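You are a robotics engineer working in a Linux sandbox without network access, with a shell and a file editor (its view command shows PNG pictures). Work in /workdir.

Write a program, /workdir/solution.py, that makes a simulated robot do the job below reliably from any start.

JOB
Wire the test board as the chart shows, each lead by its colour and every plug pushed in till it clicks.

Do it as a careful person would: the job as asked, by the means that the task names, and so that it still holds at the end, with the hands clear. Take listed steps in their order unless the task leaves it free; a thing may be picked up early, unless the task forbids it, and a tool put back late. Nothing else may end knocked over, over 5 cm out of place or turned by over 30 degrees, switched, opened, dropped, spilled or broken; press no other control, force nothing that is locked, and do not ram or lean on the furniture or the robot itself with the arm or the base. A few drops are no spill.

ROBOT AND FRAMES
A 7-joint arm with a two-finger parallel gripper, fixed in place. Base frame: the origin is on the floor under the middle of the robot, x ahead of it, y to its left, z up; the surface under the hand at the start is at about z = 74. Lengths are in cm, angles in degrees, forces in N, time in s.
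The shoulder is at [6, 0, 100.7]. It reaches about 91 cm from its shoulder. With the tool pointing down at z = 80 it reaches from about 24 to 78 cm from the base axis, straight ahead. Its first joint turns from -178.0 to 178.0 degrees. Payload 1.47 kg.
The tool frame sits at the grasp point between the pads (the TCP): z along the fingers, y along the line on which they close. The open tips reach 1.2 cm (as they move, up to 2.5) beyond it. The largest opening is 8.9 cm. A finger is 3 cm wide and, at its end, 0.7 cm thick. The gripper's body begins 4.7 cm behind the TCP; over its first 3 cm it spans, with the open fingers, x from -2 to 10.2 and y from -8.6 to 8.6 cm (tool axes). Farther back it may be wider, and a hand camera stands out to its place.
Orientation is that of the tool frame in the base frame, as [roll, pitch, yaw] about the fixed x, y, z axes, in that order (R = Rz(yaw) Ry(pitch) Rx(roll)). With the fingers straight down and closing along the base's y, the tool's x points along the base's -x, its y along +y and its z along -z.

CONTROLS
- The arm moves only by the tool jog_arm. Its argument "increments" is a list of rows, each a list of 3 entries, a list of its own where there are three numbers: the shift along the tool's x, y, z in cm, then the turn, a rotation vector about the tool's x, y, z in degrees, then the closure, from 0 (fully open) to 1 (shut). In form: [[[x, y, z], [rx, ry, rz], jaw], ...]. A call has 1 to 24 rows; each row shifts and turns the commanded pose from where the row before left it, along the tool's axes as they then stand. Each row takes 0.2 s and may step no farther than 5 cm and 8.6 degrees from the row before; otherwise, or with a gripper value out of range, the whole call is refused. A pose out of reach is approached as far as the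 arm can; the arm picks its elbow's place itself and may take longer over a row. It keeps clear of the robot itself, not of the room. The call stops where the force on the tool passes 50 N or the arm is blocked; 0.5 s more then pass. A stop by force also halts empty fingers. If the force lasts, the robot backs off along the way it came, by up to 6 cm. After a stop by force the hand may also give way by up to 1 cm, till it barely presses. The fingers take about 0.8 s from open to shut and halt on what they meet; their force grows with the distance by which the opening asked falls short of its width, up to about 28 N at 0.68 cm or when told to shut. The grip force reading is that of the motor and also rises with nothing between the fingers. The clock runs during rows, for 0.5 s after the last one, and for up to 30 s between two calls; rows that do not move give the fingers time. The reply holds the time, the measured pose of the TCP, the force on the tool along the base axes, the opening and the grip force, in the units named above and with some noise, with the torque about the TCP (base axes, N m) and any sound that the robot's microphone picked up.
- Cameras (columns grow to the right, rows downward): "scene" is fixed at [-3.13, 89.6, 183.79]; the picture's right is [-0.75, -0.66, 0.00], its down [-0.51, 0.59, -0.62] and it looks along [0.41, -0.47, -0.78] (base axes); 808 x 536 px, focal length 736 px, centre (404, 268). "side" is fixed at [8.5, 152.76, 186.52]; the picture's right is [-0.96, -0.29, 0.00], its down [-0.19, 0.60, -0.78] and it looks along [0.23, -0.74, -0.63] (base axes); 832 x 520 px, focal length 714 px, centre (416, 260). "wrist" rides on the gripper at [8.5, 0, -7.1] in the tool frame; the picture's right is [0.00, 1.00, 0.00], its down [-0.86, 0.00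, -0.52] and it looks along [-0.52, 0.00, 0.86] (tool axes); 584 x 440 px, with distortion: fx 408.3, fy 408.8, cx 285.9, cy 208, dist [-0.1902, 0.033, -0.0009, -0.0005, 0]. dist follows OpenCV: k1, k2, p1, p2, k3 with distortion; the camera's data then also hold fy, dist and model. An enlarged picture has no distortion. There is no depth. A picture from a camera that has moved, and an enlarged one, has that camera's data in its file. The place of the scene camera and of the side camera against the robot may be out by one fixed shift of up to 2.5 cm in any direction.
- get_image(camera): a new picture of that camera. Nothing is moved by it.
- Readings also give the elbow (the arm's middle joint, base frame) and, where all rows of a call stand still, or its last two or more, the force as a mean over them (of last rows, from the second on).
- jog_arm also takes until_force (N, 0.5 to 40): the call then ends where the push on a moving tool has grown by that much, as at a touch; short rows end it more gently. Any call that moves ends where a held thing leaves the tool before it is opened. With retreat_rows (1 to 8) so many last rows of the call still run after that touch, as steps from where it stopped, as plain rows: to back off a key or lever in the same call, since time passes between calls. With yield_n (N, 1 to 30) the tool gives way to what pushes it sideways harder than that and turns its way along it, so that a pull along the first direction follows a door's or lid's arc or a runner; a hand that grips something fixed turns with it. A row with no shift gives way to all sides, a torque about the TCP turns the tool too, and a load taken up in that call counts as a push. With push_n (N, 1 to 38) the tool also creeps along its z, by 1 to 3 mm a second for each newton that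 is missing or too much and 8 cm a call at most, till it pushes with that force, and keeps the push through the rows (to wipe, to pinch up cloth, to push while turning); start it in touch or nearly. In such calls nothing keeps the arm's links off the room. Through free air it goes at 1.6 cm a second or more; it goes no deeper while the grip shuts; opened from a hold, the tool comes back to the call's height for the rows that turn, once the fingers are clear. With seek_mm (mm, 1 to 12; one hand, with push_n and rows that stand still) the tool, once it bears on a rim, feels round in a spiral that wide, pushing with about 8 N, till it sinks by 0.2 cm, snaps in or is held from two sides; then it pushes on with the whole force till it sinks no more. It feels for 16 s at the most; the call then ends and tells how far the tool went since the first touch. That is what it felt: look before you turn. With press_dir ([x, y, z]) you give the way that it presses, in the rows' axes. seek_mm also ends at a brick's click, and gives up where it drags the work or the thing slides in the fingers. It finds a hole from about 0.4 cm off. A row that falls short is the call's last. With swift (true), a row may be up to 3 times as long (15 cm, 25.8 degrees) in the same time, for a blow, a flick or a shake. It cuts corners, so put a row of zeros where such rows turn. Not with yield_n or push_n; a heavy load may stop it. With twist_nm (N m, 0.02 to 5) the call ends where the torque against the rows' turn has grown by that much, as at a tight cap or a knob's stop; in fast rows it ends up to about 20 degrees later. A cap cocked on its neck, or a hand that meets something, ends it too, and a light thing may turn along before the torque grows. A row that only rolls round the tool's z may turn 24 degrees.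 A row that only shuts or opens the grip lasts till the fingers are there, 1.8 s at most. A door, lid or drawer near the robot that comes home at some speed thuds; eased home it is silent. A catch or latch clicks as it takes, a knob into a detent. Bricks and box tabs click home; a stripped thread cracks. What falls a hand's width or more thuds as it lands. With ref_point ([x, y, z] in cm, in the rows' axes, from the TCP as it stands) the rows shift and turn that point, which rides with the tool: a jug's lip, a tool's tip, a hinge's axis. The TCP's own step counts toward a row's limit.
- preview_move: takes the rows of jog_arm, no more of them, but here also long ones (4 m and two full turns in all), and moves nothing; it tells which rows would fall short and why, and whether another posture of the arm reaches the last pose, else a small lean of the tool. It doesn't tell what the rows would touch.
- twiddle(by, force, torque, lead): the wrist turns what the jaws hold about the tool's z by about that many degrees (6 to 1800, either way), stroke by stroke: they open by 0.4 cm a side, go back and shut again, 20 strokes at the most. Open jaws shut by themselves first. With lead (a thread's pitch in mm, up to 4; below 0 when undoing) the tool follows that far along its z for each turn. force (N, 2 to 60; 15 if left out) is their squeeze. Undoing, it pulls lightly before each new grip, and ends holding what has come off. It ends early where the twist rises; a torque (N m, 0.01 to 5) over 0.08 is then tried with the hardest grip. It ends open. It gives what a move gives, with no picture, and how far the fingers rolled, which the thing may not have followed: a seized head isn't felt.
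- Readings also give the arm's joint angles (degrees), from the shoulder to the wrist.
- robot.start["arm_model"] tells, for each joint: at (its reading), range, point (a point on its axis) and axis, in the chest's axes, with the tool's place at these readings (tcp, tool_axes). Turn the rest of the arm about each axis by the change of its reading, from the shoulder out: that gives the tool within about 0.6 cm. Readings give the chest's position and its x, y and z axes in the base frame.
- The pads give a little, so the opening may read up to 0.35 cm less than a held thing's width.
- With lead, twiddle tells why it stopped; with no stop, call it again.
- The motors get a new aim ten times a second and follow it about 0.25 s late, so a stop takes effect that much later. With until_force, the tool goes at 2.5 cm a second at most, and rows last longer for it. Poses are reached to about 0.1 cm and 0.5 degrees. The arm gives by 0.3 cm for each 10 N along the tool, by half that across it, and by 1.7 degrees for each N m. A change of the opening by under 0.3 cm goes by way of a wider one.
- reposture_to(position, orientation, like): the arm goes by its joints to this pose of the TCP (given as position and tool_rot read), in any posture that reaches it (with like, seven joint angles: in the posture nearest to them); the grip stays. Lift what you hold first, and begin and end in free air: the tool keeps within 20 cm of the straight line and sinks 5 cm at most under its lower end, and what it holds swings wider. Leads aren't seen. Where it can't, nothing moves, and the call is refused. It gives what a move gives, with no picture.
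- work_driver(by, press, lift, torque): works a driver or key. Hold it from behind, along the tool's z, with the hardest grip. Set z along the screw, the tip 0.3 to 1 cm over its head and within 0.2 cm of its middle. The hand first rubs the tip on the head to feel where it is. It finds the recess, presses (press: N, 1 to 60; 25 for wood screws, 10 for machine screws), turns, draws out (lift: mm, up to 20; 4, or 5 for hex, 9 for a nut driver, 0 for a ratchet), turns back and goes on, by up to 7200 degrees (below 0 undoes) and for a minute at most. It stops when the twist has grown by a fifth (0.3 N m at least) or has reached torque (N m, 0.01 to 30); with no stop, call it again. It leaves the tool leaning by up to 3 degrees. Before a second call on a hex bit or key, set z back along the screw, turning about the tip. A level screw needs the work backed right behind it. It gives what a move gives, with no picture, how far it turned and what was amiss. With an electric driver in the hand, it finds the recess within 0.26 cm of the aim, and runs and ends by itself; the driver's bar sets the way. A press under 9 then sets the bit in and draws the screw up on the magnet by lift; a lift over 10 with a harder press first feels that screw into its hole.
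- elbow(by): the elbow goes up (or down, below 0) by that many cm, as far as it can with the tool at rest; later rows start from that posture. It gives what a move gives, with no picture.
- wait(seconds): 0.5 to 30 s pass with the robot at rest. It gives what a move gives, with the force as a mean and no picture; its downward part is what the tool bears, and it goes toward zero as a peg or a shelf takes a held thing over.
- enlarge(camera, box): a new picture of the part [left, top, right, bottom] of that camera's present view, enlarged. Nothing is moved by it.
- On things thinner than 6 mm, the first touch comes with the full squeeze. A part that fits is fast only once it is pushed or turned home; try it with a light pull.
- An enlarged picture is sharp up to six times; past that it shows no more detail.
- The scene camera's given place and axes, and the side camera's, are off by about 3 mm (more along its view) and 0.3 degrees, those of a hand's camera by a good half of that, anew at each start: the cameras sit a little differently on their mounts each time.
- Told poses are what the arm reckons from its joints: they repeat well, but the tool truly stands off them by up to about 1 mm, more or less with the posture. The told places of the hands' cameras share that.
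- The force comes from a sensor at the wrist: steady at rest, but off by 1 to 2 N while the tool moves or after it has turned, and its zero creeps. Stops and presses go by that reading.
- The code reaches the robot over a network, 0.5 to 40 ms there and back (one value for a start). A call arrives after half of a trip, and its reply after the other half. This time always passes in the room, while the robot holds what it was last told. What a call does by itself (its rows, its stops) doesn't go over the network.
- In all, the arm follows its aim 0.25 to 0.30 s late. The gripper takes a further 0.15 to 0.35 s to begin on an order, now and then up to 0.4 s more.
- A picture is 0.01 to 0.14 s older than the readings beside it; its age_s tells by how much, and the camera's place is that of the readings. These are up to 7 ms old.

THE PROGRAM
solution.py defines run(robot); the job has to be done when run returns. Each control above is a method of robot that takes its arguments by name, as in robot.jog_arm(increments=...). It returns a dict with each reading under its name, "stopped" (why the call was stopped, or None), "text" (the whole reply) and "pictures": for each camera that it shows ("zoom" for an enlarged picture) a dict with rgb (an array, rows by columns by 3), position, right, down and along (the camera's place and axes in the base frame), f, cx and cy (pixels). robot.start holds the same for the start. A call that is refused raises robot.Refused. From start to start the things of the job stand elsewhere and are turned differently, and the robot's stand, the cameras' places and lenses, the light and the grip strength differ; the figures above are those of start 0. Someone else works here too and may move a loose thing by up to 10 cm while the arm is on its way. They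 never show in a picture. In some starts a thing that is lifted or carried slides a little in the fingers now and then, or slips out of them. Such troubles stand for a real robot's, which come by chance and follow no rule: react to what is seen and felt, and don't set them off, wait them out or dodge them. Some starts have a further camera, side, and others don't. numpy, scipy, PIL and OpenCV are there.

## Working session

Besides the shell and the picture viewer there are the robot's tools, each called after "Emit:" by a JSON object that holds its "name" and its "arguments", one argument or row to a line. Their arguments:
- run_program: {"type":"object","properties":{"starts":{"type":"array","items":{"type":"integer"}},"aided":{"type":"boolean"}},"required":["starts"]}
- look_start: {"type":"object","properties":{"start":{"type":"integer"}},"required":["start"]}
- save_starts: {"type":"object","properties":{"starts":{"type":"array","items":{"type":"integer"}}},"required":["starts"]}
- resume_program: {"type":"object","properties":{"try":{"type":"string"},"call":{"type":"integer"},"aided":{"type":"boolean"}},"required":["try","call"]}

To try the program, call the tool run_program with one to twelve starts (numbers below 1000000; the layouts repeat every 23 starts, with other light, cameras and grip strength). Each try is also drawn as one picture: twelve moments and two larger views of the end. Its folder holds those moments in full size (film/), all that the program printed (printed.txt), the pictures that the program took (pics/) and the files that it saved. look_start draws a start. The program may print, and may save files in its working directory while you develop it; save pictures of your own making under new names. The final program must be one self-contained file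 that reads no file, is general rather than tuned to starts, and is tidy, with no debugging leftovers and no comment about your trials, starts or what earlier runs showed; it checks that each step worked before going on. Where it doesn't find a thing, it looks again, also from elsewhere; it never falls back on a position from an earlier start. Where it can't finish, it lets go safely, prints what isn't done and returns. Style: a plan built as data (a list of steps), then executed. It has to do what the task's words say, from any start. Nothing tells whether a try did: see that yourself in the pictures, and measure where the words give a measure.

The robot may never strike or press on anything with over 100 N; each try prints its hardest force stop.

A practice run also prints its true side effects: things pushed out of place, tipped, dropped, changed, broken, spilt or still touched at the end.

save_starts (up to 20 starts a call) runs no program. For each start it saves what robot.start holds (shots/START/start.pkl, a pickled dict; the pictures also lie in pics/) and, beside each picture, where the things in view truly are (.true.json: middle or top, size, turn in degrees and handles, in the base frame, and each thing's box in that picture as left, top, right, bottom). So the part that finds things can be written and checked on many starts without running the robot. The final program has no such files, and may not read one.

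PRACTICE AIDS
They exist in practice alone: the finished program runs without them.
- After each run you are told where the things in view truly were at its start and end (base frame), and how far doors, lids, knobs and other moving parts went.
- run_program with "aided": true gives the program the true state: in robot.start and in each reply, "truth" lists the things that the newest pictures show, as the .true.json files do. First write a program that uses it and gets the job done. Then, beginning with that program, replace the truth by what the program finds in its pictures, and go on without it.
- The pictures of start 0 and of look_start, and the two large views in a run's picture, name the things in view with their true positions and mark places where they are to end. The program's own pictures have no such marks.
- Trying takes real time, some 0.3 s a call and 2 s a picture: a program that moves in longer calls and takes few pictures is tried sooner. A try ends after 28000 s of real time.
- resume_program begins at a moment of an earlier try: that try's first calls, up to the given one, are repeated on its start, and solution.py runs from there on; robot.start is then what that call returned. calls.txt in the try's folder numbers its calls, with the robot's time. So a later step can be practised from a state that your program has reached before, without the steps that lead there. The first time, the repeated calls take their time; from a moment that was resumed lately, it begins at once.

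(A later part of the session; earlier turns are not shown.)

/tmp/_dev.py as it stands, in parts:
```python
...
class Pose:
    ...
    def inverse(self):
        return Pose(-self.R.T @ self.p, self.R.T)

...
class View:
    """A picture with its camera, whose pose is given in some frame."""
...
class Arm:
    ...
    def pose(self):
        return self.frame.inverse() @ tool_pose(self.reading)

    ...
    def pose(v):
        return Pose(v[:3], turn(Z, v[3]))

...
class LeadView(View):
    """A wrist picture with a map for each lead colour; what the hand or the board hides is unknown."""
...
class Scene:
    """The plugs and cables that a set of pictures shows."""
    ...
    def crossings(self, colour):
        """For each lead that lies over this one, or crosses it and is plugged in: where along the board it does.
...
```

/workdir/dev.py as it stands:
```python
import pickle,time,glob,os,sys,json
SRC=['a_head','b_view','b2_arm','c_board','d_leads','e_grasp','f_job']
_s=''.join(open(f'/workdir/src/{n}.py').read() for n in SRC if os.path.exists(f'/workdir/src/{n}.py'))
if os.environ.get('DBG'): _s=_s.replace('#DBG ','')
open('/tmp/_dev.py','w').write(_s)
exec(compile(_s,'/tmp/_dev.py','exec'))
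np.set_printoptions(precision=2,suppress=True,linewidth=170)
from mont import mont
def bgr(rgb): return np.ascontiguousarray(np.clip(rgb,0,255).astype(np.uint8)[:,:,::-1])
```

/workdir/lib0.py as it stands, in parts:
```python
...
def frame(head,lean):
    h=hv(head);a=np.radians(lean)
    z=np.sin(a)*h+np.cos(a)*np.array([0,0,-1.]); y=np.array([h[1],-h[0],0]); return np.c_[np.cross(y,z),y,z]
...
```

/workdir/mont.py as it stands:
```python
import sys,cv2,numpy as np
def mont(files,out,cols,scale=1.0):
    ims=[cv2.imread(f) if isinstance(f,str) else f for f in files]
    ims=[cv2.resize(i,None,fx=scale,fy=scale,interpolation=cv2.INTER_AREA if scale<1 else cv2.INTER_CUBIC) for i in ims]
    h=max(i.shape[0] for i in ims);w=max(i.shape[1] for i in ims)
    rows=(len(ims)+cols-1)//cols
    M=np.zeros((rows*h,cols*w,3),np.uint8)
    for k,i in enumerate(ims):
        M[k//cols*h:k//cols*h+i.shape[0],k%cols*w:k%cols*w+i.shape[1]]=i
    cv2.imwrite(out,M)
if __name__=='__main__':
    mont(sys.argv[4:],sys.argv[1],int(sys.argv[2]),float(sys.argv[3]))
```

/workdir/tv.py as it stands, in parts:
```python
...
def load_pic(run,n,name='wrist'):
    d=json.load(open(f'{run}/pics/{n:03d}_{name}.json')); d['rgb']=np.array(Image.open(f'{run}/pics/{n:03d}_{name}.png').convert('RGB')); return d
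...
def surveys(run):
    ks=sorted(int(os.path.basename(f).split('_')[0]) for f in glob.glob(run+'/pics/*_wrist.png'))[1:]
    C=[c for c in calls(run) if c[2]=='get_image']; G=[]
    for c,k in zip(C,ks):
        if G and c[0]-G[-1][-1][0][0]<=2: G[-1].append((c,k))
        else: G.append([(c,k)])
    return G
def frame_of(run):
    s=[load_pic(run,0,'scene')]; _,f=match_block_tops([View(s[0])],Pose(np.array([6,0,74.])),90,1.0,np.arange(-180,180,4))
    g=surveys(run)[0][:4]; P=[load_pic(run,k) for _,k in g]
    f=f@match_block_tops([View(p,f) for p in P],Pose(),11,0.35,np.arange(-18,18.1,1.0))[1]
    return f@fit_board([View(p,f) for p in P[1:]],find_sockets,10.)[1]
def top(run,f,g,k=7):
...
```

View /workdir/v/a245.jpg

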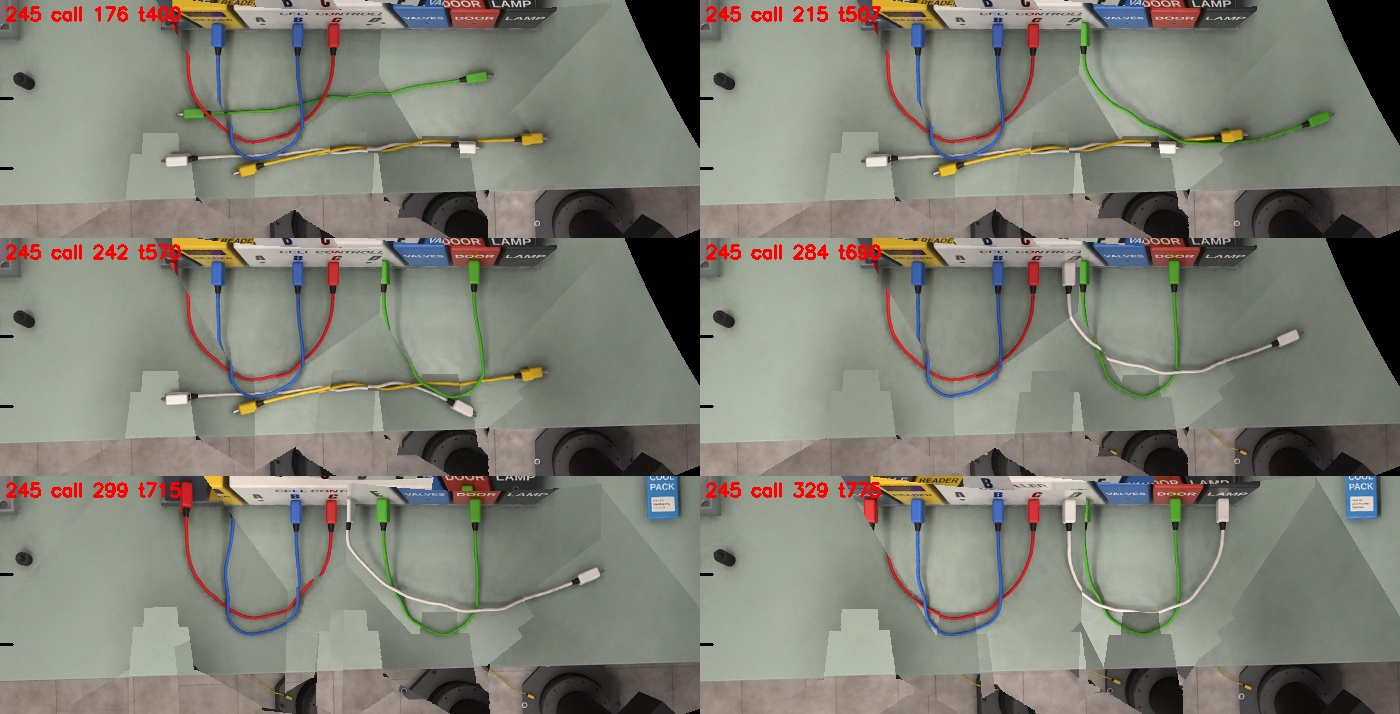

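View /workdir/v/a251.jpg

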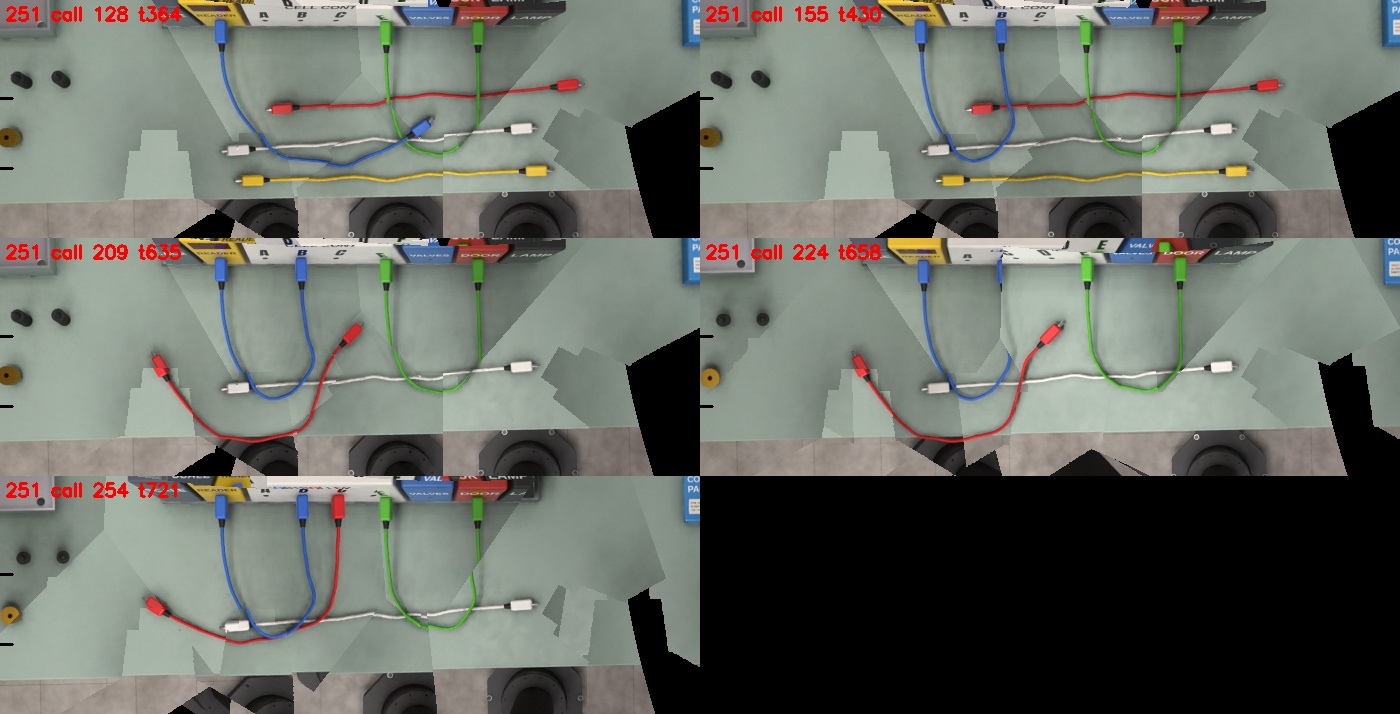

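```bash
cd /workdir; cp solution.py solution_v7_final.py; sed -n 243,275p runs/022_start245/calls.txt | tr '\n' ';'; echo; sed -n 156,200p runs/022_start251/calls.txt | tr '\n' ';'; echo; cat src/x_gather.py; cat > solution.py <<'E'
def run(robot):
    print({k: v for k, v in robot.start.items() if k in ("time", "position", "opening", "contact_force", "heard")})
    robot.get_image(camera="scene")
E
```

```text
243 582.0 s reposture_to;244 583.6 s jog_arm;245 584.9 s jog_arm;246 584.9 s enlarge;247 586.1 s jog_arm;248 588.8 s jog_arm;249 589.6 s jog_arm;250 590.7 s jog_arm;251 593.8 s jog_arm;252 596.6 s jog_arm;253 601.9 s jog_arm;254 603.4 s jog_arm;255 608.8 s jog_arm;256 614.1 s jog_arm;257 619.5 s jog_arm;258 624.9 s jog_arm;259 630.2 s jog_arm;260 635.5 s jog_arm;261 637.7 s jog_arm;262 643.0 s jog_arm;263 647.6 s jog_arm;264 652.9 s jog_arm;265 658.2 s jog_arm;266 660.4 s jog_arm;267 663.3 s jog_arm;268 665.1 s jog_arm;269 668.6 s jog_arm;270 672.4 s jog_arm;271 673.5 s jog_arm;272 675.6 s jog_arm;273 676.8 s jog_arm;274 677.9 s jog_arm;275 680.4 s reposture_to;
156 442.0 s reposture_to;157 443.6 s jog_arm;158 444.8 s jog_arm;159 444.8 s enlarge;160 446.0 s jog_arm;161 448.1 s jog_arm;162 449.7 s jog_arm;163 452.9 s jog_arm;164 455.1 s jog_arm;165 460.5 s jog_arm;166 461.9 s jog_arm;167 467.3 s jog_arm;168 472.7 s jog_arm;169 478.1 s jog_arm;170 483.5 s jog_arm;171 488.9 s jog_arm;172 494.3 s jog_arm;173 499.6 s jog_arm;174 502.6 s jog_arm;175 508.0 s jog_arm;176 512.6 s jog_arm;177 518.0 s jog_arm;178 523.4 s jog_arm;179 525.6 s jog_arm;180 528.0 s jog_arm;181 529.8 s jog_arm;182 533.3 s jog_arm;183 550.5 s jog_arm;184 552.5 s jog_arm;185 553.9 s jog_arm;186 557.4 s jog_arm;187 574.5 s jog_arm;188 576.5 s jog_arm;189 578.0 s jog_arm;190 581.7 s jog_arm;191 598.8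 s jog_arm;192 600.8 s jog_arm;193 607.2 s jog_arm;194 610.1 s jog_arm;195 611.3 s jog_arm;196 613.5 s jog_arm;197 618.9 s jog_arm;198 619.7 s jog_arm;199 621.0 s jog_arm;200 623.3 s reposture_to;


def run(robot):
    import pickle
    arm = Arm(robot)
    views = [View(p) for n, p in robot.start["pictures"].items() if n != "wrist"]
    score, arm.frame = match_block_tops(views[:1], Pose(np.array([6, 0, 74.0])), 90, 1.0, np.arange(-180, 180, 4))
    print(score, arm.frame.p, arm.frame.heading, arm.pose.p)
    log = {"frame": (arm.frame.p, arm.frame.R), "pics": []}
    def shot(name, box=None):
        log["pics"].append((name, arm.picture(box), {k: v for k, v in arm.reading.items() if k != "pictures"}))
        print(name, arm.reading["time"], arm.pose.p.round(2), arm.reading["joint angles"])
    here = arm.pose
    if here.p[0] > -8:
        arm.move(Pose(np.array([-8, here.p[1], max(here.p[2], 30)]), here.R))
    def go(p, h, lean):
        P = Pose(np.array(p, float), hand_axes(h, lean))
        if not arm.reaches(P):
            print("unreachable", p, h, lean); return False
        arm.travel(P); return True
    if go([-12, 0, 30], 0, 31): shot("top_open")
    if go([-18, 0, 32], 0, 80): shot("chart")
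    if go([-20, 12, 18], 0, 62): shot("face")
    if go([-20, -12, 18], 0, 62): shot("face")
    arm.set_opening(0)
    for y, x in [(-26, -17), (-13, -7), (0, -17), (13, -7), (26, -17)]:
        if go([x, y, 22], 0, 31): shot("survey")
    pickle.dump(log, open("log.pkl", "wb"))
```

Emit:
{"name": "resume_program", "arguments": {
  "try": "022_start245",
  "call": 256
}}

```text
start 245: the program ran to its end; ended at 614 s after 1 calls; force stops 0; side effects: tb white lead a is still touched; picture: runs/023_start245/film.png
truly, at the start (base frame, cm): yellow lead middle [52.4, 5.8, 74.6]; yellow plug middle [65.7, 21.2, 74.9], turned -47.0 degrees; yellow plug middle [38.5, -9.2, 74.7], turned 137.0 degrees; white lead middle [58.8, 12.6, 74.4]; white plug middle [73.0, 27.4, 74.7], turned 151.0 degrees; white plug middle [44.8, -2.2, 75.3], turned -17.0 degrees; red lead middle [56.8, 1.0, 74.5]; red plug middle [75.2, 8.7, 75.0], turned 109.0 degrees; red plug middle [43.0, -13.2, 74.7], turned -32.0 degrees; green lead middle [63.1, 5.7, 74.3]; green plug middle [76.3, 21.3, 74.7], turned -123.0 degrees; green plug middle [50.3, -10.3, 74.7], turned -156.0 degrees; blue lead middle [62.8, -1.2, 74.3]; blue plug middle [77.8, 12.8, 74.7], turned 43.0 degrees; blue plug middle [47.9, -15.2, 74.7], turned -20.0 degrees; cool pack middle [36.6, -34.4, 74.8], turned -135.0 degrees
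truly, at the end (base frame, cm): yellow lead middle [66.4, 15.9, 84.6]; yellow plug middle [63.7, 20.8, 76.4], turned 78.0 degrees; yellow plug middle [61.8, 10.3, 75.3], turned -154.0 degrees; white lead middle [69.7, 16.4, 102.7]; white plug middle [75.1, 18.9, 120.0], turned 14.0 degrees; white plug middle [70.9, 12.7, 82.8], turned -155.0 degrees; red lead middle [70.2, 14.7, 75.9]; red plug middle [69.2, 0.5, 78.0], turned -125.0 degrees; red plug middle [84.2, 14.6, 78.0], turned -139.0 degrees; green lead middle [50.7, -2.4, 76.0]; green plug middle [54.2, -13.6, 78.0], turned -173.0 degrees; green plug middle [62.6, -5.7, 78.0], turned 168.0 degrees; blue lead middle [68.9, 14.8, 76.0]; blue plug middle [79.8, 10.5, 78.0], turned -134.0 degrees; blue plug middle [72.4, 3.6, 78.0], turned 65.0 degrees
{'time': 614.1, 'position': [73.47, 18.46, 121.89], 'contact_force': [0.0, 0.1, -0.6], 'opening': 1.41}
```

Emit:
{"name": "resume_program", "arguments": {
  "try": "022_start245",
  "call": 259
}}

```text
start 245: the program ran to its end; ended at 630 s after 1 calls; force stops 0; side effects: tb white lead a is still touched; picture: runs/024_start245/film.png
truly, at the start (base frame, cm): yellow lead middle [52.4, 5.8, 74.6]; yellow plug middle [65.7, 21.2, 74.9], turned -47.0 degrees; yellow plug middle [38.5, -9.2, 74.7], turned 137.0 degrees; white lead middle [58.8, 12.6, 74.4]; white plug middle [73.0, 27.4, 74.7], turned 151.0 degrees; white plug middle [44.8, -2.2, 75.3], turned -17.0 degrees; red lead middle [56.8, 1.0, 74.5]; red plug middle [75.2, 8.7, 75.0], turned 109.0 degrees; red plug middle [43.0, -13.2, 74.7], turned -32.0 degrees; green lead middle [63.1, 5.7, 74.3]; green plug middle [76.3, 21.3, 74.7], turned -123.0 degrees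; green plug middle [50.3, -10.3, 74.7], turned -156.0 degrees; blue lead middle [62.8, -1.2, 74.3]; blue plug middle [77.8, 12.8, 74.7], turned 43.0 degrees; blue plug middle [47.9, -15.2, 74.7], turned -20.0 degrees; cool pack middle [36.6, -34.4, 74.8], turned -135.0 degrees
truly, at the end (base frame, cm): yellow lead middle [50.2, -1.9, 79.6]; yellow plug middle [46.0, 6.3, 75.3], turned 70.0 degrees; yellow plug middle [60.9, 7.3, 74.8], turned -117.0 degrees; white lead middle [45.0, -7.4, 103.1]; white plug middle [49.2, -5.6, 119.9], turned 34.0 degrees; white plug middle [46.0, -5.2, 82.9], turned -149.0 degrees; red lead middle [70.1, 14.6, 75.9]; red plug middle [69.2, 0.5, 78.0], turned -124.0 degrees; red plug middle [84.2, 14.6, 78.0], turned -139.0 degrees; green lead middle [50.7, -2.4, 76.0]; green plug middle [54.2, -13.6, 78.0], turned -168.0 degrees; green plug middle [62.6, -5.7, 78.0], turned 168.0 degrees; blue lead middle [68.9, 14.8, 76.0]; blue plug middle [79.8, 10.5, 78.0], turned -134.0 degrees; blue plug middle [72.4, 3.6, 78.0], turned 66.0 degrees
{'time': 630.2, 'position': [48.11, -6.35, 122.04], 'contact_force': [0.1, 0.2, -0.3], 'opening': 1.41}
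```

Emit:
{"name": "resume_program", "arguments": {
  "try": "022_start251",
  "call": 183,
  "aided": true
}}

```text
start 251: the program ran to its end; ended at 550 s after 1 calls; force stops 0; side effects: tb red lead b is still touched; picture: runs/025_start251/film.png
truly, at the start (base frame, cm): yellow lead middle [35.1, -13.1, 74.3]; yellow plug middle [49.5, 1.4, 74.7], turned -140.0 degrees; yellow plug middle [20.6, -27.7, 74.7], turned -124.0 degrees; white lead middle [40.1, -15.5, 74.3]; white plug middle [53.9, -0.3, 74.7], turned -130.0 degrees; white plug middle [26.3, -30.6, 74.7], turned -138.0 degrees; red lead middle [39.7, -24.3, 74.3]; red plug middle [53.3, -9.1, 74.7], turned -133.0 degrees; red plug middle [26.0, -39.5, 74.7], turned -137.0 degrees; green lead middle [53.2, -16.2, 74.3]; green plug middle [68.3, -2.4, 74.7], turned -136.0 degrees; green plug middle [38.0, -30.0, 74.7], turned -144.0 degrees; blue lead middle [43.8, -27.2, 74.3]; blue plug middle [58.7, -13.2, 74.7], turned -153.0 degrees; blue plug middle [29.0, -41.3, 74.7], turned -128.0 degrees; wiring chart middle [65.2, -41.2, 97.3], turned -135.0 degrees
truly, at the end (base frame, cm): yellow lead middle [35.1, -13.2, 74.3]; yellow plug middle [49.5, 1.4, 74.7], turned 143.0 degrees; yellow plug middle [20.7, -27.8, 74.7], turned 58.0 degrees; white lead middle [40.1, -15.4, 74.3]; white plug middle [53.9, -0.3, 74.7], turned 113.0 degrees; white plug middle [26.3, -30.6, 74.7], turned 48.0 degrees; red lead middle [49.9, -6.4, 74.9]; red plug middle [62.6, 3.6, 74.7], turned -89.0 degrees; red plug middle [55.1, -20.8, 77.7], turned 162.0 degrees; green lead middle [37.2, -24.0, 75.9]; green plug middle [48.9, -27.3, 78.0], turned 15.0 degrees; green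 plug middle [40.5, -35.4, 78.0], turned 53.0 degrees; blue lead middle [54.1, -7.5, 76.4]; blue plug middle [58.6, -18.0, 78.0], turned 148.0 degrees; blue plug middle [65.9, -11.0, 78.0], turned 47.0 degrees; test board middle [57.0, -27.1, 81.5], turned -136.0 degrees
{'time': 550.5, 'position': [54.05, -19.92, 80.11], 'contact_force': [-4.3, 5.9, 0.3], 'opening': 1.4}
```

```bash
cd /workdir; cp solution_v7_final.py solution.py; ls runs/023_start245/pics runs/024_start245/pics runs/025_start251/pics; python3 mont.py v/m3.jpg 2 0.9 $(ls runs/023_start245/pics/*scene.png | tail -1) $(ls runs/024_start245/pics/*scene.png | tail -1) $(ls runs/025_start251/pics/*scene.png | tail -1) $(ls runs/025_start251/film/*.png | tail -1)
```

```text
runs/023_start245/pics:
299_scene.json
299_scene.png

runs/024_start245/pics:
303_scene.json
303_scene.png

runs/025_start251/pics:
223_scene.json
223_scene.png
```

View /workdir/v/m3.jpg

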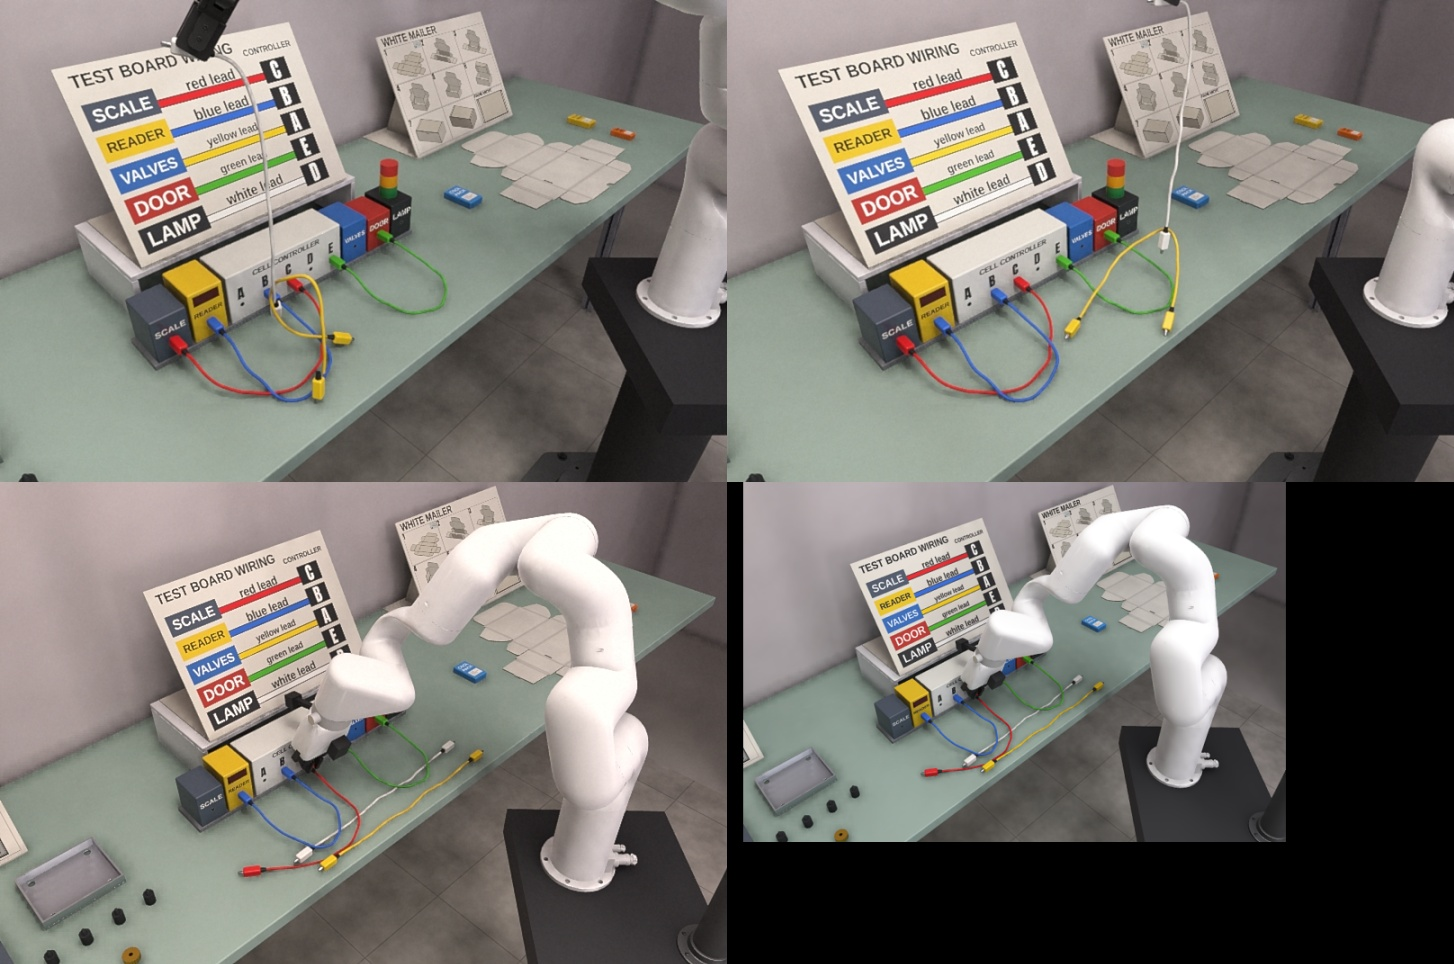

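```bash
cd /workdir; ls runs | tr '\n' ' ' | cut -c1-1500; echo; cat > t25.py <<'E'
from tv import *
import multiprocessing as mp
def scene_of(run,f,g,clicked={}):
    mount=Pose(np.array([8.5,0,-7.1]),np.array([[0,1,0],[-.856,0,-.517],[-.517,0,.856]]).T); V=[]
    for _,n in g:
        p=load_pic(run,n); V.append(LeadView(p,f,np.zeros(3),View(p,f).camera@mount.inverse(),0.))
    return Scene(V,clicked,0)
def job(run):
    f=frame_of(run); G=[g for g in surveys(run)[1:] if len(g)>2]
    S=scene_of(run,f,G[0]); im=top(run,f,G[0],5)
    pickle.dump((f.p,f.R),open(run+'/frame.pkl','wb'))
    s=' | '.join('%s %5.1f %5.1f %s'%(c[0],min([p.pose.p[0] for p in S.plugs if p.colour==c]+[0]),np.percentile(S.cables[c][:,0],3),''.join(o[0] for o in S.crossings(c)).ljust(2)) for c in ('yellow','white','red','green','blue'))
    return int(run.split('start')[1])%23,s,im
if __name__=='__main__':
    R=sorted(glob.glob('runs/021*')+glob.glob('runs/022*')); R=[r for r in R if not r.endswith('233')]
    with mp.Pool(4) as p: O=sorted(p.map(job,R),key=lambda o:o[0])
    for l,s,_ in O: print('%2d'%l,s)
    I=[o[2] for o in O]+[0*O[0][2]]
    cv2.imwrite('v/all.jpg',np.vstack([np.hstack(I[i:i+3]) for i in range(0,24,3)]))
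E
nproc; time python3 t25.py
```

```text
003_start0 004_start0 005_start0 006_start0 008_start0 009_start0 010_start0 011_start1 011_start15 011_start17 011_start2 011_start21 011_start9 012_start0 013_start1 013_start15 013_start2 013_start9 014_start2 015_start15 016_start15 016_start4 016_start5 016_start6 017_start10 017_start11 017_start24 017_start25 017_start28 017_start3 017_start7 017_start8 018_start28 019_start12 019_start13 019_start14 019_start16 019_start18 019_start19 019_start28 019_start3 020_start20 020_start22 020_start32 020_start36 020_start38 020_start39 020_start44 020_start48 021_start100 021_start102 021_start103 021_start104 021_start109 021_start92 021_start93 021_start95 021_start96 021_start97 021_start98 021_start99 022_start232 022_start233 022_start239 022_start243 022_start244 022_start245 022_start246 022_start248 022_start249 022_start250 022_start251 022_start252 023_start245 024_start245 025_start251 

2
 0 y -21.1 -20.7    | w -19.9 -19.6    | r -19.7 -18.2    | g -14.3 -14.0    | b  -6.0  -5.9   
 1 y -20.8 -20.6 r  | w -17.4 -18.0    | r -17.0 -16.2    | g  -9.7  -9.6    | b  -4.7  -4.5   
 2 y -17.2 -16.1    | w  -8.9  -9.0 g  | r  -5.9  -5.7 b  | g -16.5 -15.4 y  | b  -2.7  -3.3   
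 3 y -22.7 -21.7    | w -20.7 -19.6 r  | r -21.4 -21.5    | g  -9.1  -8.7    | b  -5.0  -4.9   
 4 y -21.8 -21.9    | w -16.3 -16.6    | r -12.6 -12.2    | g  -4.8  -6.5    | b  -6.6  -6.3   
 5 y -21.3 -21.0    | w -17.3 -17.4    | r -10.4 -10.4    | g  -7.4  -7.5    | b  -3.6  -3.8   
 6 y -22.7 -22.9    | w -14.9 -16.6    | r -12.4 -12.5    | g  -3.6  -3.6    | b  -5.5  -5.4   
 7 y -19.4 -19.4    | w -15.4 -15.6    | r -13.0 -13.6    | g -13.4 -13.3 r  | b  -4.9  -5.2   
 8 y -17.7 -17.2    | w -18.5 -18.0    | r -11.0 -10.8    | g  -5.9  -6.1    | b  -4.2  -4.5   
 9 y -20.7 -22.6    | w -19.0 -18.5 y  | r  -9.8  -9.7 g  | g -10.4 -11.4    | b  -3.0  -3.1 r 
10 y -19.5 -19.2 r  | w -14.7 -13.8    | r -17.9 -17.5    | g  -7.5  -7.7    | b  -3.9  -4.2   
11 y -19.5 -19.3    | w -16.5 -16.8 y  | r -11.6 -11.5    | g  -8.6  -8.4    | b  -5.7  -5.7   
12 y -21.0 -20.9    | w -16.3 -16.2    | r -11.6 -11.3    | g  -8.6  -9.0    | b  -4.9  -5.0   
13 y -21.2 -21.1 r  | w -15.9 -15.6 r  | r -21.4 -19.0 yg | g -12.1 -11.2    | b  -5.1  -5.0   
14 y -17.4 -17.6    | w -19.4 -18.3    | r -10.4  -9.7 b  | g  -8.5  -8.6    | b  -5.9  -5.4   
15 y -19.1 -18.6    | w -18.6 -18.4    | r  -9.7 -13.1    | g -11.9 -11.6    | b  -5.0  -5.3   
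16 y -20.8 -20.8    | w -15.2 -15.1    | r -13.1 -12.9    | g  -8.3  -7.9    | b  -3.3  -3.1   
17 y -19.3 -19.3    | w -21.8 -20.9    | r -12.9 -12.7    | g -15.2 -14.5 r  | b  -5.6  -5.6   
18 y -21.1 -21.1    | w -15.5 -15.9    | r -12.4 -12.4    | g  -7.4  -7.1    | b  -2.9  -3.7   
19 y -20.8 -20.6    | w -16.2 -16.1    | r -11.6 -11.4    | g  -9.6  -9.4    | b  -4.8  -4.6   
20 y -18.8 -18.7    | w -17.0 -16.6    | r -14.2 -13.9    | g  -7.6  -7.3    | b  -6.0  -5.6 g 
21 y -21.6 -21.6    | w -17.4 -17.1    | r -11.5 -11.2    | g  -6.9  -7.1    | b  -5.0  -6.5   
22 y -20.0 -20.1    | w -17.3 -17.4    | r -13.4 -13.3    | g -11.0 -10.8    | b  -3.9  -4.2   
real	3m6.515s
user	5m48.023s
sys	0m14.565s
```

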